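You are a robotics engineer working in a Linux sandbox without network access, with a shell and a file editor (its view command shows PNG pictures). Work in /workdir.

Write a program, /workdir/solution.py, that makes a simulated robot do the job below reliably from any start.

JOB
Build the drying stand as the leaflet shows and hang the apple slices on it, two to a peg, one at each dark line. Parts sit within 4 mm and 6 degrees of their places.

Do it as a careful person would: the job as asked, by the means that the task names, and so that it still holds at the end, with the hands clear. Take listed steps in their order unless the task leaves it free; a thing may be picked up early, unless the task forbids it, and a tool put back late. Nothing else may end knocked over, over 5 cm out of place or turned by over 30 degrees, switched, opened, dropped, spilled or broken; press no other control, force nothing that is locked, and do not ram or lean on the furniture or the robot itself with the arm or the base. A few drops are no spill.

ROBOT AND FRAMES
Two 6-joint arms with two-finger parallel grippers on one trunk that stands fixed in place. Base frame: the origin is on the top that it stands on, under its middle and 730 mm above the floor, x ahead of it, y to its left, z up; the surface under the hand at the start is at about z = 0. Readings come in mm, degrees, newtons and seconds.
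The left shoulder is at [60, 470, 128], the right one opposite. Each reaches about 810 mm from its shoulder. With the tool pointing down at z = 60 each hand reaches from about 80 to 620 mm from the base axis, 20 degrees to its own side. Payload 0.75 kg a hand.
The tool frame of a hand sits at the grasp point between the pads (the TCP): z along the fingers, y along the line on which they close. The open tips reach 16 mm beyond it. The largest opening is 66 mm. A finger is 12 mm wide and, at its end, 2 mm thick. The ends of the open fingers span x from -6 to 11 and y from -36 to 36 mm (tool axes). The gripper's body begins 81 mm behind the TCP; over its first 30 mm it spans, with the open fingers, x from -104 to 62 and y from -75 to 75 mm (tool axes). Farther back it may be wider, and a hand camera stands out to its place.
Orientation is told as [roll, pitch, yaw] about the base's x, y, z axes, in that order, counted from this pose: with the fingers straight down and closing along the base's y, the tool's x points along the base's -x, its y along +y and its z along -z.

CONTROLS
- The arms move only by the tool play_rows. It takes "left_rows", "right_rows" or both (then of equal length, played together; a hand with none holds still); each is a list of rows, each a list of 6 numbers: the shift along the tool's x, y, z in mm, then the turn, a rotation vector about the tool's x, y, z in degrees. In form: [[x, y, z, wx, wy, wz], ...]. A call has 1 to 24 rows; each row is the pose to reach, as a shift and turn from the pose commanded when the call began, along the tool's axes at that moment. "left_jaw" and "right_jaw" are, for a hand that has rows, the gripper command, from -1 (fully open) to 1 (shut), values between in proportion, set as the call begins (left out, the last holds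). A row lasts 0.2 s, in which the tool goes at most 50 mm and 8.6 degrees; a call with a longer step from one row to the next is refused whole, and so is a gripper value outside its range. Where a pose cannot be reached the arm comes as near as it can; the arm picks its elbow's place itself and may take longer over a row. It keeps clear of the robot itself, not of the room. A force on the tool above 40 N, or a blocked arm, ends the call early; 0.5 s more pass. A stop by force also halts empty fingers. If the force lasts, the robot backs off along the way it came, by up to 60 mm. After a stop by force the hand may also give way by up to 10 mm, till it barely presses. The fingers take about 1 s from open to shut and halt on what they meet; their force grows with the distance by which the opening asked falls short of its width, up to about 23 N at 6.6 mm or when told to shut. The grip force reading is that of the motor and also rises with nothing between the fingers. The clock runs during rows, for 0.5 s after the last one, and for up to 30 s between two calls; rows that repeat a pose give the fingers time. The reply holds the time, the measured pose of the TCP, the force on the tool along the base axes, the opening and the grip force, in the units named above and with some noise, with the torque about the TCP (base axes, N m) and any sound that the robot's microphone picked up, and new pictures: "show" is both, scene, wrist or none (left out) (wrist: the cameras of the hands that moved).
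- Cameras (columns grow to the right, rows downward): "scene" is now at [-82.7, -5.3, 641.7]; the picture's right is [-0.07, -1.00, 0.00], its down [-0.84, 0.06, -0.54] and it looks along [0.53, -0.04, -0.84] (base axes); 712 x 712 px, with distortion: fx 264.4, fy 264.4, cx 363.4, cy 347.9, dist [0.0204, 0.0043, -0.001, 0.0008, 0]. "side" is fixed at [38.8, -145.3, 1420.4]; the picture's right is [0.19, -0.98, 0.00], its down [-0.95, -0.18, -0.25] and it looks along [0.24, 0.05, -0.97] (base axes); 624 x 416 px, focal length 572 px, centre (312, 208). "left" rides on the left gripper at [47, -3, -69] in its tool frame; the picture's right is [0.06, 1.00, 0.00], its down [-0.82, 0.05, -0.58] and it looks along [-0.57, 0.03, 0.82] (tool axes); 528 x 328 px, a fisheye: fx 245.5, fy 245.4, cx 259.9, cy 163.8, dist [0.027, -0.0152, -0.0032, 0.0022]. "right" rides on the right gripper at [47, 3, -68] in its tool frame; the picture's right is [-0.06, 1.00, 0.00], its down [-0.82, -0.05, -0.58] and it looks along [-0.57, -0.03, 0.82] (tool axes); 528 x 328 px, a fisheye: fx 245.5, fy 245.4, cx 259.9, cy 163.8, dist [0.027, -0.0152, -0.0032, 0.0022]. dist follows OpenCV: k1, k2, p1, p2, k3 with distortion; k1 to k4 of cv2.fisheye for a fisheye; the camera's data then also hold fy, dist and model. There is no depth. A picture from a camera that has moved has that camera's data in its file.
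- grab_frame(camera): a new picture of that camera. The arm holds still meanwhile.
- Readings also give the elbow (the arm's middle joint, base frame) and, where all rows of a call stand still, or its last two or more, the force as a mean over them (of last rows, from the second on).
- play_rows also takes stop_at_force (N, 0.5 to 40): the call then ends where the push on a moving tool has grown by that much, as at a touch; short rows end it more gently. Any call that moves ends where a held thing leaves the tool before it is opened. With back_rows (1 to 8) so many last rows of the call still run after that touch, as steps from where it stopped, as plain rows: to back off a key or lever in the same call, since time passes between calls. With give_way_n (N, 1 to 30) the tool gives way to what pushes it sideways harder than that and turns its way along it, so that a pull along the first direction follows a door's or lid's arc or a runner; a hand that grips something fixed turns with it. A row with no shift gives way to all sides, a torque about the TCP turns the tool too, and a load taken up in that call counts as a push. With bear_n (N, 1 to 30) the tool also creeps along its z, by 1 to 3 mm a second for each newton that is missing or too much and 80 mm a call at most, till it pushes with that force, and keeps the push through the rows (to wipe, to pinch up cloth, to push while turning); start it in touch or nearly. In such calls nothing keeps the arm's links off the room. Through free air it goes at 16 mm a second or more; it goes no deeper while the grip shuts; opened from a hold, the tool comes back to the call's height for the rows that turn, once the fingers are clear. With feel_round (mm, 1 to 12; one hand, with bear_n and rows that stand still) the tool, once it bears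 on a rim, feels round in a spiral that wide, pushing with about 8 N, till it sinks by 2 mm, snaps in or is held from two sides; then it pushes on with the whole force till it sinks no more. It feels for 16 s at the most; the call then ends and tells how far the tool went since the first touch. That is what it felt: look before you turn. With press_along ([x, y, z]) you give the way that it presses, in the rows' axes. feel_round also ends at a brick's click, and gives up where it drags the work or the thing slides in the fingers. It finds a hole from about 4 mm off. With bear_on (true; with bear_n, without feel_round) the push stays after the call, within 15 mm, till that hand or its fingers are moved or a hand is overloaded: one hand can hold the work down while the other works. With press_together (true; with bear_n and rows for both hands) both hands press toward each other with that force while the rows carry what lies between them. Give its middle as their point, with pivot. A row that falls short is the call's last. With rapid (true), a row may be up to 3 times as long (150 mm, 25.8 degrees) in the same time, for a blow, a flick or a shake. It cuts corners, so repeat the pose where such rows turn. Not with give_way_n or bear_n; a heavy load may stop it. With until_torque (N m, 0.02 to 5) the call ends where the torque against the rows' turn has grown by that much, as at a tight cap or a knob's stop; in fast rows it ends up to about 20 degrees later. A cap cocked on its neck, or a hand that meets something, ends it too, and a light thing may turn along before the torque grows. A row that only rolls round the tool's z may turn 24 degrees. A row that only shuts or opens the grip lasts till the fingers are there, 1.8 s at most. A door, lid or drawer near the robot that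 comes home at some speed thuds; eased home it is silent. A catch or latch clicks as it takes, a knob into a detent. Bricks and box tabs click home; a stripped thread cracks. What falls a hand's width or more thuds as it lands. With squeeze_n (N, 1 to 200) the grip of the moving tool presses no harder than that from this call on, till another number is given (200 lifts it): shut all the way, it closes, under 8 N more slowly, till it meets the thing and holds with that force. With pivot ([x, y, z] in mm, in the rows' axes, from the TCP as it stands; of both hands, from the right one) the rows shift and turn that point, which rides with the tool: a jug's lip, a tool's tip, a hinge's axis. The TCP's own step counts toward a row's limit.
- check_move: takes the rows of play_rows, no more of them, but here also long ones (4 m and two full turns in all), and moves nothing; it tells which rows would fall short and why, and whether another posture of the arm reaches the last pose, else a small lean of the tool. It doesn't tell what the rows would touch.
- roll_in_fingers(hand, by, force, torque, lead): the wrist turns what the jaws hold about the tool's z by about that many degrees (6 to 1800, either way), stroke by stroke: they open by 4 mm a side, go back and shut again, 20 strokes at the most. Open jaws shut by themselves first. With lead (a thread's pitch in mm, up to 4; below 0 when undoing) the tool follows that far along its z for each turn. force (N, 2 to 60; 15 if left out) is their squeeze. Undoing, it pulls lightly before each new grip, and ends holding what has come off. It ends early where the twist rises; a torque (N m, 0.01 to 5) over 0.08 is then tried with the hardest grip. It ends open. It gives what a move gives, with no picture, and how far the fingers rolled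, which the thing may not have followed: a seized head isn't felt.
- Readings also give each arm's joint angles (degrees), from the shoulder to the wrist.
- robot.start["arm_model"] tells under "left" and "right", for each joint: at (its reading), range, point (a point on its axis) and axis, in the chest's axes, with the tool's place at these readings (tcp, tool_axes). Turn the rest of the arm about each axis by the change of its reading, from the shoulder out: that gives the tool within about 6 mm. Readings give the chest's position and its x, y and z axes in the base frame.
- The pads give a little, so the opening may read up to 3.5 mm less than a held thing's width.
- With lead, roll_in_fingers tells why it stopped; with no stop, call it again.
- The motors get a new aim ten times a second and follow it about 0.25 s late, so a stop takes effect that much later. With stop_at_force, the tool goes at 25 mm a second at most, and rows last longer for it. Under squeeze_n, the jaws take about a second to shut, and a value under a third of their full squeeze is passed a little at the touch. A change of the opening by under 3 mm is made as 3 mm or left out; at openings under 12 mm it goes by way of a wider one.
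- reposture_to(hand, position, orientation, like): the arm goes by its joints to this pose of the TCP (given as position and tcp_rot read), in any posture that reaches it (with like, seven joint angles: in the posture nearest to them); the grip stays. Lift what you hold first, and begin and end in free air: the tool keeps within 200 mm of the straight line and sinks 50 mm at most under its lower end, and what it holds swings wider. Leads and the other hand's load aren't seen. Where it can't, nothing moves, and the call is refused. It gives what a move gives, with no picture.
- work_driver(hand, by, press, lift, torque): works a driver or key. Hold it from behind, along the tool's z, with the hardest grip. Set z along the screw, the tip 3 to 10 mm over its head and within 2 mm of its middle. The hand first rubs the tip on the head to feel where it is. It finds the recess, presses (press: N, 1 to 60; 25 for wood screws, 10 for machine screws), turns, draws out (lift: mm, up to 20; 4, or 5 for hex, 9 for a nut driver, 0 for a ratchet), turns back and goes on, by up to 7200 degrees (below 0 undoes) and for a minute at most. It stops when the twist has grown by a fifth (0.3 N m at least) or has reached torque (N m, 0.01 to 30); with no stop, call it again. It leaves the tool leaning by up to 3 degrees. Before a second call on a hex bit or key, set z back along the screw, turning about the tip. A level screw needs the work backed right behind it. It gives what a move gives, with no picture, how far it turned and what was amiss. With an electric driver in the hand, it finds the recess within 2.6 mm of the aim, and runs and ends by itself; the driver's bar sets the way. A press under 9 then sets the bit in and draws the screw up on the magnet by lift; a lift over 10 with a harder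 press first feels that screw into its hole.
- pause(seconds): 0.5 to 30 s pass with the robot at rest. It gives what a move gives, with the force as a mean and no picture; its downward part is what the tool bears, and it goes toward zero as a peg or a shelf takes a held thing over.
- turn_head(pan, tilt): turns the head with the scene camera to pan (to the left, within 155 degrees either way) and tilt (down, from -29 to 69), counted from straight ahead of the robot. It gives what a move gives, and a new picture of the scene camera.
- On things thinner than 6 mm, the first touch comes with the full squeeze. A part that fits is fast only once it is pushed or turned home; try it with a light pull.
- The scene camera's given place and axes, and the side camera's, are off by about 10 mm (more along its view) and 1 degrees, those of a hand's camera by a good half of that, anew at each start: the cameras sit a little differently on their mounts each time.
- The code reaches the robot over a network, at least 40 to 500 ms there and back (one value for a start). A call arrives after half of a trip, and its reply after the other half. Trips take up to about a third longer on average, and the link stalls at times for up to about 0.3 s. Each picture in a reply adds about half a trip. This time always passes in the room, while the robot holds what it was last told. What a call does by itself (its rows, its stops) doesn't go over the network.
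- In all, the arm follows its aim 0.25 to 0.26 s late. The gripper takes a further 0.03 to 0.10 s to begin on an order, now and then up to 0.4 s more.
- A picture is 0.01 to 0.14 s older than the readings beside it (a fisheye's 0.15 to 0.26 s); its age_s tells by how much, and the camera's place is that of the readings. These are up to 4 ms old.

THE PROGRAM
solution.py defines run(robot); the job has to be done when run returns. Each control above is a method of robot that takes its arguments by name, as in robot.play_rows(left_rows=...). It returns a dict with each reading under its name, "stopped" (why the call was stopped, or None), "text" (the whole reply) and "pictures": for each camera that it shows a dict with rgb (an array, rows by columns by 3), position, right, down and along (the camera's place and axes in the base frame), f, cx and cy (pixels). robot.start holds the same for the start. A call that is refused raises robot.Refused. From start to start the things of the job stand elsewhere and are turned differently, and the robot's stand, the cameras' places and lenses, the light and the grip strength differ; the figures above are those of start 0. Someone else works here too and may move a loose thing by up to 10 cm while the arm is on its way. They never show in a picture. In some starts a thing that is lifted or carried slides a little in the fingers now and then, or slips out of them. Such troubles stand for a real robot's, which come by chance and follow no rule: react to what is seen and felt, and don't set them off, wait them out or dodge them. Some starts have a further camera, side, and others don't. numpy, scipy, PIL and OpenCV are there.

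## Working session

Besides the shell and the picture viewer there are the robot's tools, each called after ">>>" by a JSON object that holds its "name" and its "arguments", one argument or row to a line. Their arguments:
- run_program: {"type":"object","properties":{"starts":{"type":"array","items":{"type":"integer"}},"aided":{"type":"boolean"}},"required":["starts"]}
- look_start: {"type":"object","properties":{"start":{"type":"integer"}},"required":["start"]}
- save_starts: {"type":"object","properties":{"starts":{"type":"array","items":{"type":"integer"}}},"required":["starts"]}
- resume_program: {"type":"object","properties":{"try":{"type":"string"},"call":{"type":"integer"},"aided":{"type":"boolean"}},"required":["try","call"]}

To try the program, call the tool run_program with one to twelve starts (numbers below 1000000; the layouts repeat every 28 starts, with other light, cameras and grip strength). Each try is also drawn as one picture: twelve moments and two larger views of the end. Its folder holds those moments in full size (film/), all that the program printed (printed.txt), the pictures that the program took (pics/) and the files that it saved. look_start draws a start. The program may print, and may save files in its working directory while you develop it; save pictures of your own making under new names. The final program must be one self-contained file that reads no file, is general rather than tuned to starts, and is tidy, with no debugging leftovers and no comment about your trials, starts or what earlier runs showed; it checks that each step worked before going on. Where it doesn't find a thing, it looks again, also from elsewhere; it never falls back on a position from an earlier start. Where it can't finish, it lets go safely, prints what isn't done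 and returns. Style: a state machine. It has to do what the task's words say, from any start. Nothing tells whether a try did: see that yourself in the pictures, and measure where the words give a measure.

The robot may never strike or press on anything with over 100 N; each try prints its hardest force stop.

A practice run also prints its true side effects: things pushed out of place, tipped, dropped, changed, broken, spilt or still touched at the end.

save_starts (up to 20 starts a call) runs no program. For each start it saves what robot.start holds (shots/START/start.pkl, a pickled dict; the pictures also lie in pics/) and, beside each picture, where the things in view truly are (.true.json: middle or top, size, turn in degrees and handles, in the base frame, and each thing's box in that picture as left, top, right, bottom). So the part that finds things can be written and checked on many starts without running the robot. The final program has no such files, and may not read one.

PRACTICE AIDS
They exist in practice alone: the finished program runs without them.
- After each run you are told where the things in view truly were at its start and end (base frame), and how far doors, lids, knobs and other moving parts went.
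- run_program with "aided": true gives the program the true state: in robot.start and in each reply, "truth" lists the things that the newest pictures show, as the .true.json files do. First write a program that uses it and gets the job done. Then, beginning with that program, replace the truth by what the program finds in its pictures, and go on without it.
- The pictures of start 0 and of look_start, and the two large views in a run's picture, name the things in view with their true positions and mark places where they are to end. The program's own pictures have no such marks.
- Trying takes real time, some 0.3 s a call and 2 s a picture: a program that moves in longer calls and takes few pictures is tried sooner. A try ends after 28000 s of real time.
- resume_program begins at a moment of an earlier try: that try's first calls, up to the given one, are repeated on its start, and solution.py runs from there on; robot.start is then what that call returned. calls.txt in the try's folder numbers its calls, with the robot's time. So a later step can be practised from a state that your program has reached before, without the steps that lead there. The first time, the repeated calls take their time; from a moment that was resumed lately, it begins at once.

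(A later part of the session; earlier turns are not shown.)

```bash
cd /workdir; wc -l src/*; ls dev
```

```text
      0 src/__pycache__
    165 src/a_geometry.py
    317 src/b_shapes.py
    199 src/c_vision.py
    203 src/d_world.py
    170 src/e_search.py
     91 src/f_plan.py
    167 src/g_arms.py
    227 src/h_grips.py
    639 src/i_job.py
   2178 total
__pycache__
base.py
build.py
built_026.py
cache0.pkl
cache1.pkl
cache10.pkl
cache11.pkl
cache12.pkl
cache13.pkl
cache14.pkl
cache15.pkl
cache16.pkl
cache17.pkl
cache18.pkl
cache19.pkl
cache2.pkl
cache20.pkl
cache21.pkl
cache22.pkl
cache23.pkl
cache24.pkl
cache25.pkl
cache26.pkl
cache27.pkl
cache3.pkl
cache4.pkl
cache5.pkl
cache6.pkl
cache7.pkl
cache8.pkl
cache9.pkl
ck.py
d1.txt
d2.txt
dry.py
dv.py
ed.py
exp2.py
exp3.py
exp_peg.py
hook.py
lay.py
lk.py
res.py
slid.py
sm.py
stub.py
sv.py
t1.py
t10.py
t11.py
t12.py
t13.py
t14.py
t15.py
t16.py
t17.py
t18.py
t19.py
t2.py
t20.py
t21.py
t22.py
t22b.py
t3.py
t30.py
t31.py
t4.py
t40.py
t5.py
t50.py
t51.py
t52.py
t53.py
t54.py
t55.py
t56.py
t57.py
t58.py
t59.py
t6.py
t60.py
t61.py
t62.py
t63.py
t64.py
t7.py
t8.py
t9.py
vis.pywc: src/__pycache__: Is a directory
```

```bash
cd /workdir; cat src/a_geometry.py src/b_shapes.py src/c_vision.py
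```

```text
"""Builds the apple drying stand and hangs the slices on it.

Lengths are in mm, angles in radians unless named otherwise, poses are 4x4 matrices.
The cameras match edge models of the parts; a Kalman filter turns the matches into the poses
of the parts and the errors of the arms and cameras; a state machine plans and makes the moves.
"""
import collections
import enum
import functools
import itertools

import cv2
import numpy as np
from scipy.optimize import nnls
from scipy.sparse.csgraph import dijkstra
from scipy.spatial import cKDTree
from scipy.spatial.transform import Rotation

# ---------------------------------------------------------------- geometry

X, Y, Z = 0, 1, 2
DEG = np.pi / 180
RANDOM = np.random.default_rng(1)


def frame(rotation=np.eye(3), position=(0, 0, 0)):
    rotation, position = np.asarray(rotation, float), np.asarray(position, float)
    pose = np.zeros(np.broadcast_shapes(rotation.shape[:-2], position.shape[:-1]) + (4, 4))
    pose[..., :3, :3], pose[..., :3, 3], pose[..., 3, 3] = rotation, position, 1
    return pose


def shift(x=0, y=0, z=0):
    return frame(position=np.stack(np.broadcast_arrays(x, y, z), -1))


def turn(axis, angle):
    pose = np.zeros(np.shape(angle) + (4, 4)) + np.eye(4)
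    a, b = (axis + 1) % 3, (axis + 2) % 3
    pose[..., a, a] = pose[..., b, b] = np.cos(angle)
    pose[..., b, a], pose[..., a, b] = np.sin(angle), -np.sin(angle)
    return pose


def inverse(pose):
    back = np.swapaxes(pose[..., :3, :3], -1, -2)
    return frame(back, -(back @ pose[..., :3, 3:])[..., 0])


def carry(pose, points):
    """The points of a frame, told in the frame that its pose is given in."""
    return np.asarray(points, float) @ np.swapaxes(pose[..., :3, :3], -1, -2) + pose[..., None, :3, 3]


def twist(step):
    """The pose of a shift and a rotation vector."""
    return frame(Rotation.from_rotvec(step[..., 3:]).as_matrix(), step[..., :3])


def untwist(pose):
    return np.r_[pose[:3, 3], Rotation.from_matrix(pose[:3, :3]).as_rotvec()]


def adjoint(pose):
    """Takes a small twist from the pose's own frame to the outer one."""
    rotation, matrix = pose[:3, :3], np.zeros((6, 6))
    matrix[:3, :3] = matrix[3:, 3:] = rotation
    matrix[:3, 3:] = np.cross(pose[:3, 3], rotation.T).T
    return matrix


def spread(shifts, degrees):
    """The covariance of a twist with these standard deviations."""
    return np.diag(np.r_[np.ones(3) * shifts, np.ones(3) * degrees * DEG] ** 2)


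def gap(a, b):
    """The distance and the angle in degrees between two poses."""
    step = untwist(inverse(a) @ b)
    return np.linalg.norm(step[:3]), np.linalg.norm(step[3:]) / DEG


def between(a, b, step=8, degrees=3):
    """Evenly spaced poses on the straight way from a (left out) to b."""
    whole = untwist(inverse(a) @ b)
    distance, angle = gap(a, b)
    count = int(max(1, np.ceil(distance / step), np.ceil(angle / degrees)))
    return np.array([a @ twist(whole * (i + 1) / count) for i in range(count)])


def unit(vectors):
    return vectors / (np.linalg.norm(vectors, axis=-1, keepdims=True) + 1e-12)


# ---------------------------------------------------------------- arm kinematics

HANDS = ("right", "left")
OTHER = {"right": "left", "left": "right"}
SHOULDER = {"right": np.array([60, -470, 128.0]), "left": np.array([60, 470, 128.0])}
MIRROR = {"right": np.ones(6), "left": np.array([-1, 1, 1, -1, 1, -1.0])}
UPPER_ARM, ELBOW_OFFSET, FOREARM, HAND_LENGTH = 300, 59.55, 300, 199.8
JOINT_AXES = (Z, Y, Y, X, Y, X)
JOINT_SEATS = (shift(), shift(), shift(ELBOW_OFFSET, 0, UPPER_ARM) @ turn(Y, -np.pi / 2),
               shift(FOREARM), shift(), shift())
TOOL_SEAT = shift(HAND_LENGTH) @ turn(Y, np.pi / 2)
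LOWEST = np.array([-150, -95, 24, -170, 12, -170]) * DEG
HIGHEST = np.array([150, 66, 160, 170, 120, 170]) * DEG
TOOL_DOWN = turn(Y, np.pi)


def links(hand, joints):
    """The frames of the six joints and, last, of the tool."""
    pose, frames = shift(*SHOULDER[hand]), []
    for index, (seat, axis) in enumerate(zip(JOINT_SEATS, JOINT_AXES)):
        pose = pose @ seat @ turn(axis, joints[..., index])
        frames.append(pose)
    return frames + [pose @ TOOL_SEAT]


def forward(hand, joints):
    return links(hand, joints)[-1]


def jacobian(hand, joints):
    """The tool's twist, in its own frame, for a turn of each joint."""
    *frames, tool = links(hand, joints)
    back = inverse(tool)
    return np.stack([adjoint(back @ f)[:, 3 + axis] for f, axis in zip(frames, JOINT_AXES)], 1)


def solve(hand, tool):
    """The joint angles for tool poses, with the elbow up and the wrist bent down."""
    wrist = tool[..., :3, 3] - HAND_LENGTH * tool[..., :3, 2] - SHOULDER[hand]
    upper, lean = np.hypot(UPPER_ARM, ELBOW_OFFSET), np.arctan2(ELBOW_OFFSET, UPPER_ARM)
    cosine = np.clip(((wrist ** 2).sum(-1) - upper ** 2 - FOREARM ** 2) / (2 * upper * FOREARM), -1, 1)
    bend, waist = np.arccos(cosine), np.arctan2(wrist[..., 1], wrist[..., 0])
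    lift = (np.arctan2(np.hypot(wrist[..., 0], wrist[..., 1]), wrist[..., 2]) - lean
            - np.arctan2(FOREARM * np.sin(bend), upper + FOREARM * cosine))
    rest = inverse(turn(Z, waist) @ turn(Y, lift + bend + lean - np.pi / 2)) @ tool @ inverse(TOOL_SEAT)
    return np.stack([waist, lift, bend + lean, np.arctan2(rest[..., 1, 0], -rest[..., 2, 0]),
                     np.arccos(np.clip(rest[..., 0, 0], -1, 1)),
                     np.arctan2(rest[..., 0, 1], rest[..., 0, 2])], -1)


def leeway(joints):
    """Degrees to the nearest limit of the joints' working ranges; below zero where out of reach.

    Near full stretch a degree of the elbow gains little reach, and so counts less.
    """
    above, below = (joints - LOWEST) / DEG, (HIGHEST - joints) / DEG
    above[..., 2] *= np.clip(0.25 + above[..., 2] / 80, 0.4, 1)
    return np.minimum(above, below).min(-1)


def sag(hand, joints):
    """How far the arm's weight turns each joint off its command."""
    *frames, tool = links(hand, joints)
    elbow, wrist = frames[2][:3, 3], frames[3][:3, 3]
    weights = ((2, 8.0, 0.3 * SHOULDER[hand] + 0.7 * elbow), (3, 7.4, (elbow + wrist) / 2),
               (6, 8.8, carry(tool, [(-10, 0, -110)])[0]))
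    torque = np.zeros(6)
    for bearers, weight, middle in weights:
        for j in range(bearers):
            torque[j] += frames[j][:3, JOINT_AXES[j]] @ np.cross(middle - frames[j][:3, 3], (0, 0, -weight))
    return torque / 1000 * np.array([0, 0.135, 0.165, 0.6, 0.3, 0]) * DEG
from a_geometry import *

# ---------------------------------------------------------------- the shapes of the things

TABLE, WOOD, SHADE, BROWN, FLESH, PEEL, BLUE, WHITE, BLACK = range(9)
# For each colour: log(red / green), log(blue / green), and 0.4 log(brightness / the table's).
TINTS = np.array([(-0.27, -0.02, 0), (0.21, -0.44, 0.2), (0.25, -0.45, -0.2), (0.5, -0.68, 0), (0.03, -0.33, 0.16),
                  (0.7, -0.4, 0), (-0.5, 0.65, -0.25), (0, 0, 0.36), (0, 0, -0.36)], np.float32)

BOARD_TOP, SOCKET_TOP, SOCKET_Y = 25, 58, 55
MAST_HEIGHT, FORK_FLOOR = 145, 115
HOLES = (-125, -45, 45, 125)
PEG_RADIUS, PEG_LENGTH, TENON, DARK_LINES = 5.5, 112, 22, (36, 82)
SLICE_RADIUS, CORE_RADIUS, SLICE_HALF = 31.2, 11.3, 4
REST_SLOTS = (-63, -21, 21, 63)
RACK_SLOTS = tuple(itertools.product((-40, 40), (-66, -22, 22, 66)))


class Shape:
    """A thing's solids, and points along the edges that a picture may show of them.

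    A point with a radius stands for a rounded edge or a rod, whose outline depends on the view.
    A point with an inward direction borders a patch of its own colour; one with an outward direction
    shows from that side only. Rods and rings lie along y.
    """

    def __init__(self, colour):
        self.colour = colour
        self.boxes, self.rods, self.pieces = [], [], []
        self.edge(np.zeros((0, 3)), 0)

    def box(self, x, y, z):
        self.boxes.append(np.array([sorted(x), sorted(y), sorted(z)], float).T)

    def edge(self, points, along, colour=None, inward=0, radius=0, slope=0, outward=0):
        ones, threes = np.ones(len(points), int), np.ones((len(points), 3))
        self.pieces.append((points, along * threes, (colour or self.colour) * ones, inward * threes,
                            radius * ones, slope * ones, outward * threes, len(self.pieces) * ones))

    def line(self, a, b, **details):
        a, b = np.array(a, float), np.array(b, float)
        length = np.linalg.norm(b - a)
        steps = np.linspace(1.5, length - 1.5, max(1, int(length / 1.5) - 1))
        self.edge(a + steps[:, None] * unit(b - a), unit(b - a), **details)

    def rectangle(self, x, y, z, hollow=False):
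        corners = np.array([(x[0], y[0], z), (x[1], y[0], z), (x[1], y[1], z), (x[0], y[1], z)])
        for a, b in zip(corners, np.roll(corners, 1, 0)):
            self.line(a, b, **(dict(colour=SHADE, inward=unit(corners.mean(0) - (a + b) / 2)) if hollow else {}))

    def posts(self, x, y, z):
        for at in itertools.product(x, y):
            self.line((*at, z[0]), (*at, z[1]))

    def rounded_box(self, x, y, z, radius):
        self.box(*[(low + 0.3 * radius, high - 0.3 * radius) for low, high in (x, y, z)])
        low, high = np.array([x, y, z], float).T + [[radius], [-radius]]
        for axis, signs in itertools.product(range(3), itertools.product((-1, 1), repeat=2)):
            outward = np.insert(signs, axis, 0)
            self.line(np.where(outward > 0, high, low), np.where(outward < 0, low, high),
                      radius=radius, outward=outward)

    def ring(self, middle, radius, hollow=False, **details):
        angles = np.linspace(0, 2 * np.pi, max(20, int(radius * 5)), endpoint=False)
        spokes = np.c_[np.cos(angles), 0 * angles, np.sin(angles)]
        self.edge(middle + radius * spokes, np.cross(spokes, (0, 1, 0)),
                  **(dict(colour=SHADE, inward=-spokes) if hollow else details))

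    def band(self, y, half, radius, colour):
        for side in (-1, 1):
            self.ring((0, y + side * half, 0), radius, colour=colour, inward=(0, -side, 0))

    def flanks(self, y, radii, colour=None):
        share = np.linspace(0, 1, max(3, int((y[1] - y[0]) / 1.5) + 1))[1:-1]
        points = np.outer(y[0] + share * (y[1] - y[0]), (0, 1, 0))
        for side in (1, -1):
            self.edge(points, (0, 1, 0), colour, radius=side * (radii[0] + share * (radii[1] - radii[0])),
                      slope=(radii[1] - radii[0]) / (y[1] - y[0]))

    def finish(self):
        (self.points, self.along, self.colours, self.inward, self.radius, self.slope, self.outward,
         self.piece) = [np.concatenate(column) for column in zip(*self.pieces)]
        self.boxes = np.array(self.boxes).reshape(-1, 2, 3)
        rods = [[(-r, y0, -r), (r, y1, r)] for y0, y1, r, _ in self.rods]
        self.hull = np.concatenate([self.boxes, np.array(rods, float).reshape(-1, 2, 3)])
        spots = np.r_[self.hull.reshape(-1, 3), self.points]
        self.bounds = np.array([spots.min(0), spots.max(0)])
        self.middle, self.size = self.bounds.mean(0), np.linalg.norm(np.ptp(self.bounds, axis=0)) / 2
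        return self

    def distance(self, points):
        """How far points lie outside the solids; below zero inside."""
        points = points[..., None, :]
        beyond = [np.maximum(self.boxes[:, 0] - points, points - self.boxes[:, 1])]
        for y0, y1, radius, core in self.rods:
            spoke = np.hypot(points[..., X], points[..., Z])
            beyond.append(np.stack([np.maximum(spoke - radius, core - spoke if core else -radius),
                                    np.maximum(y0 - points[..., Y], points[..., Y] - y1), 0 * spoke - radius], -1))
        beyond = np.concatenate(beyond, -2)
        return (np.linalg.norm(np.maximum(beyond, 0), axis=-1) + np.minimum(beyond.max(-1), 0)).min(-1)

    def filling(self, count):
        """Points spread at random through the solids."""
        points = RANDOM.uniform(*self.bounds, (30 * count, 3))
        return points[self.distance(points) < 0][:count]

    def outline(self, eye):
        """The edge points and their directions as seen from the eye, and which of them apply."""
        points, along = self.points.copy(), self.along.copy()
        valid = ~self.outward.any(1) | ((unit(eye - points) * self.outward).sum(1) > 0.2)
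        curved = self.radius != 0
        radius, slope, outward = self.radius[curved], self.slope[curved], self.outward[curved]
        sight = eye - points[curved]
        ahead = (sight * along[curved]).sum(1)
        sight -= ahead[:, None] * along[curved]
        cosine = (abs(radius) + slope * ahead) / (np.linalg.norm(sight, axis=1) + 1e-9)
        side = np.cross(along[curved], unit(sight))
        side *= np.sign(np.where(outward.any(1), (side * outward).sum(1), radius))[:, None]
        normal = unit(sight) * cosine[:, None] + side * np.sqrt(np.maximum(1 - cosine ** 2, 0))[:, None]
        valid[curved] = (abs(cosine) < 1) & (normal * outward >= 0).all(1)
        points[curved] += abs(radius)[:, None] * normal
        along[curved] += slope[:, None] * normal
        return points, along, valid

    def cast(self, eye, rays, shrink=0):
        """How far each ray from the eye goes till it meets a solid."""
        rays = np.where(abs(rays) < 1e-9, 1e-9, rays)
        a = (self.boxes[:, 0] + shrink - eye) / rays[:, None]
        b = (self.boxes[:, 1] - shrink - eye) / rays[:, None]
        enter, leave = np.minimum(a, b).max(2), np.maximum(a, b).min(2)
        depth = np.where((enter < leave) & (enter > 0), enter, np.inf).min(1, initial=np.inf)
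        square = rays[:, X] ** 2 + rays[:, Z] ** 2
        nearest = -(eye[X] * rays[:, X] + eye[Z] * rays[:, Z]) / square
        miss = eye[X] ** 2 + eye[Z] ** 2 - nearest ** 2 * square
        for y0, y1, radius, core in self.rods:
            a, b = (y0 + shrink - eye[Y]) / rays[:, Y], (y1 - shrink - eye[Y]) / rays[:, Y]
            half = np.sqrt(np.maximum((radius - shrink) ** 2 - miss, 0) / square)
            enter = np.maximum(np.minimum(a, b), nearest - half)
            leave = np.minimum(np.maximum(a, b), nearest + half)
            if core:
                half = np.sqrt(np.maximum((core + shrink) ** 2 - miss, 0) / square)
                enter = np.where(abs(enter - nearest) < half, nearest + half, enter)
            depth = np.minimum(depth, np.where((enter < leave) & (enter > 0), enter, np.inf))
        return depth


def foot_shape():
    """The origin is under the board's middle; the pegs will point to -y."""
    shape = Shape(WOOD)
    shape.rounded_box((-160, 160), (-85, 85), (0, BOARD_TOP), 5.6)
    shape.box((-150, 150), (-75, 75), (0, BOARD_TOP))
    x, y, z = (-22.4, 22.4), (SOCKET_Y - 28.4, SOCKET_Y + 28.4), (BOARD_TOP, SOCKET_TOP)
    for side in (-1, 1):
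        for chamfer in (0, 1.8):
            height = (BOARD_TOP, SOCKET_TOP - 2 + chamfer / 0.9)
            shape.box((side * (12.4 + chamfer), side * 22.4), y, height)
            shape.box(x, (SOCKET_Y + side * (18.4 + chamfer), SOCKET_Y + side * 28.4), height)
< truncated lines 323-393 >
...5] + [x + side * 7.3 for x in REST_SLOTS for side in (-1, 1)] + [85]
    for rail in ((-44.5, -34.4), (34.4, 44.5)):
        shape.box((-85, 85), rail, (0, 21))
        for tooth in zip(ends[::2], ends[1::2]):
            shape.box(tooth, rail, (16, 28))
            shape.rectangle(tooth, rail, 28)
    return shape.finish()


def rack_shape():
    """The slices face along y."""
    shape = Shape(BLUE)
    shape.rounded_box((-80, 80), (-85, 85), (0, 7), 1.5)
    for x, y in RACK_SLOTS:
        for side in (-1, 1):
            shape.box((x - 32.5, x + 32.5), (y + side * 5, y + side * 8), (0, 24))
    return shape.finish()


def leaflet_shape():
    """A tent whose ridge runs along x."""
    shape = Shape(WHITE)
    for level in range(10):
        half = 96.5 * (1 - level / 10)
        shape.box((-210, 210), (-half, half), (26.5 * level, 26.5 * (level + 1)))
    shape.rectangle((-210, 210), (-96.5, 96.5), 0)
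    for x, y in itertools.product((-210, 210), (-96.5, 96.5)):
        shape.line((x, y, 0), (x, 0, 265))
    return shape.finish()


SHAPES = {"foot": foot_shape(), "mast": mast_shape(), "bar": bar_shape(), "peg": peg_shape(),
          "slice": slice_shape(), "rest": rest_shape(), "rack": rack_shape(), "leaflet": leaflet_shape()}

# Each edge of a finger: its two ends, and the way from it into the finger.
FINGER_EDGES = np.array([
    [(-2.3, 0.3, 12.2), (-20.7, 5.45, -38.8), (0, 1, 0)], [(14.5, 15.2, -13.3), (8.85, 3.1, 14.8), (-1, 0, 0)],
    [(6.9, 4.8, -25.3), (10.0, 6.5, -41.9), (1, 0, 0)], [(10.5, 6.55, -43.4), (15.8, 7.2, -49.1), (1, 0, 1)],
    [(12.2, 7.8, -55.9), (5.8, 7.6, -56.0), (0, 0, -1)]])
FINGER_HIDES = np.array([
    [(-30, 8, -65), (-5, 0, 14), (5.5, -0.3, 17), (8.5, 2.2, 17), (20, 27, -40), (20, 70, -55), (-30, 70, -75)],
    [(-30, 8, -65), (21, 6, -42), (24, 6, -45), (24, 27, -45), (24, 70, -55), (0, 70, -75), (-30, 70, -75)]])


def on_finger(points, side, opening):
    """Points of a finger, told from its inner face, in the tool's frame."""
    return (np.asarray(points, float) + (0, opening / 2, 0)) * (1, side, 1)


def open_fingers_shape(opening):
    shape = Shape(TABLE)
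    for side, (a, b, inward) in itertools.product((-1, 1), FINGER_EDGES):
        shape.line(*on_finger((a, b), side, opening), colour=BLACK, inward=inward * (1, side, 1))
    return shape.finish()


def finger_section(depth):
    """The span in x and in y of a finger, so far behind its tip."""
    return (-5 - 0.3 * depth, 7 + 0.2 * depth), (0.1 * depth, 2 + 0.43 * depth)


@functools.lru_cache(None)
def gripper_shape(opening):
    shape, depths = Shape(BLACK), (0, 6, 14, 24, 36, 52, 72, 90)
    for side, (near, far) in itertools.product((-1, 1), zip(depths, depths[1:])):
        x, y = finger_section(min(far, 72))
        shape.box((x[0], x[1] + 12 * (far == 72)), side * (opening / 2 + np.array([0.1 * near, y[1]])), (16 - near, 16 - far))
    shape.box((-33, 33), (-78, 78), (-104, -72))
    shape.box((-115, 66), (-24, 24), (-145, -92))
    shape.box((33, 66), (-16, 16), (-95, -62))
    shape.box((-40, 40), (-40, 40), (-235, -100))
    return shape.finish()


def block_shape(*boxes):
    shape = Shape(BLACK)
    for box in boxes:
        shape.box(*box)
    return shape.finish()


UPPER_ARM_SHAPE = block_shape(((-35, 35), (-45, 45), (0, 340)), ((0, 95), (-45, 45), (250, 345)))
FOREARM_SHAPE = block_shape(((-40, 320), (-38, 38), (-38, 38)))
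TRUNK_SHAPE = block_shape(((-60, 35), (-40, 40), (0, 200)), ((-130, 10), (-45, 45), (200, 560)),
                          *[((-140, 150), (y - 100, y + 100), (0, 25)) for y in (-470, 470)],
                          *[((-10, 130), (y - 70, y + 70), (0, 170)) for y in (-470, 470)])


def kind_of(name):
    return name.rstrip("0123456789")
from b_shapes import *

# ---------------------------------------------------------------- pictures and edges

def tint(rgb):
    logs = np.log(rgb + 5)
    return np.stack([logs[..., 0] - logs[..., 1], logs[..., 2] - logs[..., 1],
                     0.4 * np.log((rgb.mean(-1) + 5) / 88)], -1)


def sample(image, pixels):
    """The image's values at these pixels, interpolated."""
    flat = pixels.astype(np.float32).reshape(len(pixels), -1, 2)
    values = cv2.remap(image, flat, None, cv2.INTER_LINEAR, borderMode=cv2.BORDER_REPLICATE)
    return values.reshape(pixels.shape[:-1] + image.shape[2:])


class Picture:
    """A picture with its lens, and a mask of what the robot hides in it."""

    def __init__(self, data):
        self.rgb = np.asarray(data["rgb"], np.float32)
        self.focal = np.array([data["f"], data.get("fy", data["f"])])
        self.centre = np.array([data["cx"], data["cy"]])
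        self.lens = np.array(data.get("dist", np.zeros(5)), float)
        self.fisheye = data.get("model") == "fisheye"
        left, _, right = np.linalg.svd(np.c_[data["right"], data["down"], data["along"]])
        self.pose = frame(left @ right, data["position"])
        self.hidden = np.zeros(self.rgb.shape[:2], np.uint8)
        self.blurred = {}

    def tints(self, blur):
        if blur not in self.blurred:
            self.blurred[blur] = tint(cv2.GaussianBlur(self.rgb, (0, 0), blur)).astype(np.float32)
        return self.blurred[blur]

    def pixels(self, points):
        """Where points of the camera's frame show."""
        k = self.lens
        if self.fisheye:
            radius = np.linalg.norm(points[..., :2], axis=-1, keepdims=True) + 1e-9
            angle = np.arctan2(radius, points[..., 2:])
            flat = points[..., :2] / radius * angle * np.polyval([*k[3::-1], 1], np.minimum(angle, 1.3) ** 2)
        else:
            flat = points[..., :2] / np.maximum(points[..., 2:], 1e-3)
            square = np.minimum((flat ** 2).sum(-1, keepdims=True), 5)
            flat = (flat * (np.polyval([k[4], k[1], k[0], 1], square) + 2 * (flat @ k[[3, 2]])[..., None])
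                    + square * k[[3, 2]])
        return flat * self.focal + self.centre

    def rays(self, pixels):
        flat = (pixels - self.centre) / self.focal
        for _ in range(5):
            size = np.linalg.norm(flat, axis=-1, keepdims=True) + 1e-9
            rays = np.concatenate([flat, size / np.tan(size) if self.fisheye else np.ones_like(size)], -1)
            flat = flat + (pixels - self.pixels(rays)) / self.focal
        return unit(rays)

    def shows(self, points):
        """Which points of the camera's frame lie in the picture, clear of the mask."""
        pixels = self.pixels(points)
        clipped = np.clip(pixels, 4, np.array(self.hidden.shape[::-1]) - 5)
        inside = (points[..., Z] > 8) & (clipped == pixels).all(-1)
        if self.fisheye:
            inside &= np.linalg.norm(pixels - self.centre, axis=-1) < self.hidden.shape[1] / 2 - 12
        return inside & (self.hidden[clipped[..., 1].astype(int), clipped[..., 0].astype(int)] == 0)

    def hide_fingers(self, view, opening):
        mask = np.zeros_like(self.hidden)
        height, width = mask.shape
        for side, corners in itertools.product((-1, 1), FINGER_HIDES):
            corners = on_finger(corners, side, opening)
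            rim = np.concatenate([np.linspace(a, b, 8) for a, b in zip(corners[:-1], corners[1:])])
            rim = self.pixels(carry(view, rim))
            rim = np.r_[rim, [(width / 2 + side * width, 2 * height), (rim[0, 0], 2 * height)]]
            cv2.fillPoly(mask, [rim.astype(np.int32)], 1)
        self.hidden |= cv2.dilate(mask, np.ones((7, 7), np.uint8))


def cast(bodies, rays, shrink=0):
    """For rays of the camera: the depth and the number of the first body met (-1 for none)."""
    depth, first = np.full(len(rays), np.inf), np.full(len(rays), -1)
    for number, (shape, view) in enumerate(bodies):
        middle = carry(view, [shape.middle])[0]
        near = np.nonzero(middle @ middle - np.maximum(rays @ middle, 0) ** 2 < shape.size ** 2)[0]
        if len(near):
            reach = shape.cast(inverse(view)[:3, 3], rays[near] @ view[:3, :3], shrink)
            closer = reach < depth[near]
            depth[near[closer]], first[near[closer]] = reach[closer], number
    return depth, first


class Edges:
    """The edge points that a picture should show of the first bodies of a list.

    Each has a normal that points out of its colour, the step in tint expected across it,
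    and its motion in the picture for a twist of its body.
    """

    def __init__(self, picture, bodies, count):
        self.picture = picture
        parts = [self.project(number, *bodies[number]) for number in range(count)]
        self.body, self.piece, colour, points, self.pixels, self.normal, marked, self.motion = [
            np.concatenate(column) for column in zip(*parts)]
        self.range = np.linalg.norm(points, axis=1)
        clear = cast(bodies, unit(points), 0.25)[0] > self.range - 0.3
        inner, outer = [cast(bodies, picture.rays(self.pixels + side * self.normal))[1] for side in (-1.5, 1.5)]
        flip = ~marked & (inner != self.body)
        self.normal[flip] *= -1
        clear &= ~flip | (outer == self.body)
        beyond = np.where(marked, self.body, np.where(flip, inner, outer))
        self.step = TINTS[colour] - TINTS[np.array([shape.colour for shape, _ in bodies] + [TABLE])[beyond]]
        for name in ("body", "piece", "pixels", "normal", "motion", "range", "step"):
            setattr(self, name, getattr(self, name)[clear])
        self.contrast = np.linalg.norm(self.step, axis=1)
        self.across = np.einsum("ni,nij->nj", self.normal, self.motion)

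    def project(self, number, shape, view):
        points, along, valid = shape.outline(inverse(view)[:3, 3])
        seen, rotation = carry(view, points), view[:3, :3]
        pixels = self.picture.pixels(seen)
        tangent = self.picture.pixels(seen + along @ rotation.T * 0.1) - pixels
        stride = np.maximum(1, np.round(0.25 / (np.linalg.norm(tangent, axis=1) + 1e-6))).astype(int)
        keep = valid & self.picture.shows(seen) & (np.arange(len(points)) % stride == 0)
        points, seen, pixels, inward = points[keep], seen[keep], pixels[keep], shape.inward[keep]
        slide = np.stack([self.picture.pixels(seen + 0.01 * axis) - pixels for axis in rotation.T], 2) / 0.01
        normal = unit(tangent[keep]) @ np.array([[0, 1.0], [-1, 0]])
        normal[np.einsum("ni,nij,nj->n", normal, slide, inward) > 0] *= -1
        return (np.full(len(points), number), shape.piece[keep] + 1000 * number, shape.colours[keep], seen, pixels,
                normal, inward.any(1), np.concatenate([slide, np.cross(points[:, None], slide)], 2))

    def agreement(self, step):
        """From 0 to 1: how well steps in tint (points, tries, 3) fit the expected ones."""
        signed = np.einsum("nmc,nc->nm", step, self.step) / (0.45 * self.contrast ** 2 + 1e-6)[:, None]
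        plain = np.exp(-(step[..., :2] ** 2).sum(-1) / 0.09)
        return np.where(self.contrast[:, None] > 0.1, np.clip(signed, 0, 1), plain)

    def measure(self, reach):
        """The offset along each normal to the best edge within reach, and that edge's strength."""
        steps = np.arange(-reach - 2.5, reach + 2.6, 0.5)
        tangent = self.normal @ np.array([[0, -1.0], [1, 0]])
        grid = (self.pixels[:, None, None] + steps[:, None, None] * self.normal[:, None, None]
                + np.array([-1.5, -0.5, 0.5, 1.5])[:, None] * tangent[:, None, None])
        profile = sample(self.picture.rgb, grid).mean(2)
        slope = np.linalg.norm(profile[:, 6:-2] - profile[:, 2:-6], axis=2)
        tints = tint(profile)
        strength = (slope * self.agreement(tints[:, :-8] - tints[:, 8:]))[:, 1:-1]
        before, at, after, steps = slope[:, :-2], slope[:, 1:-1], slope[:, 2:], steps[5:-5]
        strength = strength * ((at >= before) & (at > after))
        best = (np.sqrt(strength) * np.exp(-(steps / reach) ** 2)).argmax(1)
        before, at, after, strength = [a[np.arange(len(best)), best] for a in (before, at, after, strength)]
        return steps[best] + np.clip((before - after) / np.minimum(before + after - 2 * at, -1e-6) / 4, -0.3, 0.3), strength

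    def crowded(self):
        """Which points have a parallel edge close by that could be taken for them."""
        a, b = cKDTree(self.pixels).query_pairs(5.5, output_type="ndarray").T
        facing = (self.normal[a] * self.normal[b]).sum(1)
        apart = abs(((self.pixels[a] - self.pixels[b]) * self.normal[a]).sum(1))
        close = (abs(facing) > 0.9) & (apart > 0.8) & (apart < 3.5)
        crowded = np.zeros(len(self.pixels), bool)
        for one, other in ((a, b), (b, a)):
            alike = (self.step[one] * self.step[other]).sum(1) * facing > 0.3 * self.contrast[one] ** 2
            crowded[one[close & (alike | (self.contrast[one] < 0.1))]] = True
        return crowded

    def search(self, root):
        """Random search, from coarse to fine, for the bodies' twists; root @ root.T is their covariance."""
        pick = np.nonzero(self.contrast > 0.1)[0]
        pick = pick[::max(1, len(pick) // 200)]
        if len(pick) < 8:
            return np.zeros(len(root))
        motion = self.motion[pick] @ root.reshape(-1, 6, len(root))[self.body[pick]]
        sizes, ways = np.linalg.eigh(np.einsum("nia,nib->ab", motion, motion) / len(pick))
        sizes, ways = np.sqrt(np.maximum(sizes[-7:], 1e-9)), ways[:, -7:]
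        motion, normal = motion @ ways, self.normal[pick, None]
        expected = self.step[pick] / (0.6 * self.contrast[pick, None] ** 2)
        tries = np.r_[[0 * sizes], RANDOM.normal(0, 1.2, (1500, len(sizes)))]
        for scale in (8, 4, 4, 2, 2, 1, 1):
            if scale > sizes[-1]:
                continue
            tints = self.picture.tints(0.4 + 0.5 * scale)
            pixels = self.pixels[pick, None] + np.swapaxes(motion @ tries.T, 1, 2)
            step = sample(tints, pixels - (scale + 0.5) * normal) - sample(tints, pixels + (scale + 0.5) * normal)
            score = np.clip(np.einsum("nmc,nc->nm", step, expected), -0.3, 1).mean(0) - 0.004 * (tries ** 2).sum(1)
            best = tries[np.argsort(-score)[:20]]
            jitter = RANDOM.normal(size=(500, len(sizes))) * np.minimum(0.5, 0.45 * scale / sizes)
            tries = np.r_[best, np.repeat(best, 25, 0) + jitter]
        return root @ ways @ tries[0]

    def information(self, offset, weight, count):
        """The normal equations for the bodies' twists. Each model edge may be off as a whole by a little."""
        rows = np.zeros((len(offset), count, 6))
        rows[np.arange(len(offset)), self.body] = self.across
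        rows = np.c_[rows.reshape(len(offset), -1), offset]
        member = np.unique(self.piece)[:, None] == self.piece
        bias = 0.2 ** 2 + (0.12 * self.picture.focal[0] * member.sum(1) / (member @ self.range)) ** 2
        sums = member @ (rows * weight[:, None])
        normal = rows.T * weight @ rows - sums.T / (1 / bias + member @ weight) @ sums
        return normal[:-1, :-1], normal[:-1, -1]
```

```bash
cd /workdir; cat src/d_world.py
```

```text
from c_vision import *

# ---------------------------------------------------------------- what is known of the room

STRAY = spread(0.6, 0.15)
ARM_ERROR = np.r_[np.array([1, 1, 1, 1.3, 1.6, 2]) * DEG, np.full(12, 0.4 * DEG), np.full(6, 0.3),
                  1, 1, 1, np.full(3, 0.3 * DEG), np.sqrt(np.diag(STRAY))]
MODEL_ERROR = spread(0.08, 0.06)
IN_PLACE = 0.55


class World:
    """A Kalman filter over the arms' errors and the poses of cameras and things, each on its parent."""

    def __init__(self):
        self.cov, self.slot = np.zeros((0, 0)), {}
        self.parent, self.seat = {}, {}
        self.head, self.table, self.joints, self.opening = np.eye(4), None, {}, {}
        self.error = {hand: np.zeros(len(ARM_ERROR)) for hand in HANDS}
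        for hand in HANDS:
            self.reset(hand, np.diag(ARM_ERROR ** 2))

    def reset(self, name, cov):
        if name not in self.slot:
            self.slot[name] = slice(len(self.cov), len(self.cov) + len(cov))
            self.cov = np.pad(self.cov, (0, len(cov)))
        slot = self.slot[name]
        self.cov[slot] = self.cov[:, slot] = 0
        self.cov[slot, slot] = cov

    def put(self, name, parent, seat, cov):
        """Takes it that a thing sits so on its parent (None for the table)."""
        self.parent[name], self.seat[name] = parent, seat
        self.reset(name, cov)

    def loosen(self, name, cov):
        end = self.slot[name].stop
        self.cov[end - 6:end, end - 6:end] += cov

    def children(self, name):
        return [child for child in self.things() if self.parent[child] == name]

    def family(self, name):
        return [name] + [member for child in self.children(name) for member in self.family(child)]

    def things(self):
        return [name for name in self.seat if kind_of(name) in SHAPES]

    def read_joints(self, hand, joints):
        """The arm's unmodelled error fades, and a new one grows, as it moves on."""
        if hand in self.joints:
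            distance, angle = gap(forward(hand, self.joints[hand]), forward(hand, joints))
            kept, end = np.exp(-(distance + 3.5 * angle) / 150), self.slot[hand].stop
            self.error[hand] = np.r_[self.error[hand][:-6], kept * self.error[hand][-6:]]
            self.cov[end - 6:end] *= kept
            self.cov[:, end - 6:end] *= kept
            self.loosen(hand, (1 - kept ** 2) * STRAY)
        self.joints[hand] = joints

    @staticmethod
    def error_terms(hand, joints):
        return np.hstack([np.diag(term) for term in (np.ones(6), np.sin(joints), np.cos(joints), sag(hand, joints))])

    def true_tool(self, hand, joints):
        """Where the tool truly is when the joints read so."""
        error, stand = self.error[hand], shift(*SHOULDER[hand])
        tool = forward(hand, joints + self.error_terms(hand, joints) @ error[:-12])
        return stand @ twist(error[-12:-6]) @ inverse(stand) @ tool @ twist(error[-6:])

    def joints_for(self, hand, tool):
        """What the joints must read for the tool to be truly there."""
        joints = solve(hand, tool)
        for _ in range(4):
            step = np.linalg.solve(jacobian(hand, joints) + 1e-9 * np.eye(6),
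                                   untwist(inverse(self.true_tool(hand, joints)) @ tool))
            joints = joints + np.clip(step, -0.3, 0.3)
        return joints

    def pose(self, name):
        if name in HANDS:
            return self.true_tool(name, self.joints[name])
        if name in (None, "head"):
            return self.head if name else np.eye(4)
        return self.pose(self.parent[name]) @ self.seat[name]

    def poses(self, names):
        known = {}

        def pose(name):
            if name not in known:
                known[name] = pose(self.parent[name]) @ self.seat[name] if name in self.seat else self.pose(name)
            return known[name]

        return [pose(name) for name in names]

    def sensitivity(self, name):
        """The twist of a pose, in its own frame, for each error of the filter."""
        if name in self.seat:
            matrix = adjoint(inverse(self.seat[name])) @ self.sensitivity(self.parent[name])
            matrix[:, self.slot[name]] = np.eye(6)
            return matrix
        matrix = np.zeros((6, len(self.cov)))
        if name in HANDS:
            joints = self.joints[name]
            stand = inverse(forward(name, joints)) @ shift(*SHOULDER[name])
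            matrix[:, self.slot[name]] = np.c_[jacobian(name, joints) @ self.error_terms(name, joints),
                                               adjoint(stand), np.eye(6)]
        return matrix

    def relative_sensitivity(self, names, base):
        own, (base_pose, *poses) = self.sensitivity(base), self.poses([base] + names)
        return np.concatenate([self.sensitivity(name) - adjoint(inverse(pose) @ base_pose) @ own
                               for name, pose in zip(names, poses)])

    def doubt(self, name, base, point=(0, 0, 0)):
        """Standard deviations of a thing's point and of its turn (degrees) in its own axes, as seen from base."""
        matrix = adjoint(shift(*np.negative(point))) @ self.relative_sensitivity([name], base)
        return np.sqrt(np.diag(matrix @ self.cov @ matrix.T)) / np.repeat([1, DEG], 3)

    def state(self):
        return dict(self.parent), dict(self.seat), dict(self.error), dict(self.slot), self.cov.copy()

    def restore(self, state):
        *tables, cov = state
        self.parent, self.seat, self.error, self.slot = map(dict, tables)
        self.cov = cov.copy()

    def correct(self, state, change):
        _, seats, errors, _, _ = state
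        self.seat = {name: seat @ twist(change[self.slot[name]]) for name, seat in seats.items()}
        self.error = {hand: error + change[self.slot[hand]] for hand, error in errors.items()}

    def has_room(self, kind, pose, others):
        """Whether a thing could be there without lying within these others or within the table."""
        points = carry(pose, SHAPES[kind].filling(150))
        depths = [SHAPES[kind_of(name)].distance(carry(inverse(at), points)) for name, at in zip(others, self.poses(others))]
        return (np.min([points[:, Z], *depths], 0) < -1.5).mean() < 0.04

    def arm_bodies(self, hand):
        tool = self.pose(hand)
        frames = links(hand, solve(hand, tool))
        return [(gripper_shape(round(self.opening[hand])), tool), (UPPER_ARM_SHAPE, frames[1]), (FOREARM_SHAPE, frames[2])]

    def bodies(self, camera, names):
        """Shapes and poses in the camera's frame: first those named, then all that may hide them."""
        names = names + [name for name in self.things() if name not in names]
        eye, *poses = self.poses([camera] + names)
        bodies = [(open_fingers_shape(self.opening[name]) if name in HANDS else SHAPES[kind_of(name)], pose)
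                  for name, pose in zip(names, poses)]
        bodies += [body for hand in self.joints if hand != self.parent[camera] for body in self.arm_bodies(hand)]
        return [(shape, inverse(eye) @ pose) for shape, pose in bodies]

    def match(self, camera, picture, names, least=IN_PLACE):
        """Fits the things to the picture and learns from those that show where they should.

        Returns, for each thing with enough of its edges in view, the share of them that was found.
        """
        start, count = self.state(), len(names)
        matrix = self.relative_sensitivity(names, camera)
        prior = matrix @ self.cov @ matrix.T + np.kron(np.eye(count), MODEL_ERROR)
        edges = Edges(picture, self.bodies(camera, names), count)
        if len(edges.body) < 8:
            return {}
        firmness = np.linalg.inv(prior)
        gain = self.cov @ matrix.T @ firmness
        change, support, trusted = gain @ edges.search(np.linalg.cholesky(prior)), {}, np.ones(count)
        for reach in (5, 3, 2, 2):
            self.correct(start, change)
            edges = Edges(picture, self.bodies(camera, names), count)
            if len(edges.body) < 8:
                self.restore(start)
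                return {}
            offset, strength = edges.measure(reach)
            worth = np.minimum(strength / 25, 1) ** 2 * np.where(edges.crowded(), 0.1, 1) / 0.5 ** 2
            so_far, residual = matrix @ change, offset
            for _ in range(4):
                weight = worth * trusted[edges.body] / (1 + (residual / (0.3 * reach)) ** 2) ** 1.5
                normal, right = edges.information(offset, weight, count)
                twists = np.linalg.solve(normal + firmness, right + normal @ so_far)
                residual = offset - (edges.across * (twists - so_far).reshape(count, 6)[edges.body]).sum(1)
            change = gain @ twists
            if reach == 2:
                due = np.bincount(edges.body, np.clip(edges.contrast / 0.35, 0.1, 1), count)
                close = abs(residual) < np.maximum(1.2, 0.55 * picture.focal[0] / edges.range)
                found = np.clip(edges.contrast / 0.35, 0.1, 1) * close * (strength > 10)
                share = np.bincount(edges.body, found, count) / np.maximum(due, 1e-6)
                trusted = (share >= least) * trusted
                support = {name: share[i] for i, name in enumerate(names) if due[i] >= 6}
        self.correct(start, change)
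        self.cov = self.cov - gain @ (prior - np.linalg.inv(normal + firmness)) @ gain.T
        self.cov = (self.cov + self.cov.T) / 2
        return support

    def choose(self, camera, picture, name, parent, seats, cov):
        """Tries a thing, with all that it bears, on each of these seats and keeps the best fit."""
        start, best = self.state(), (-1, None, {})
        for seat in seats:
            self.restore(start)
            self.put(name, parent, seat, cov)
            support = self.match(camera, picture, self.family(name), 0.3)
            best = max(best, (sum(support.values()), self.state(), support), key=lambda entry: entry[0])
        self.restore(best[1])
        return best[2]
```

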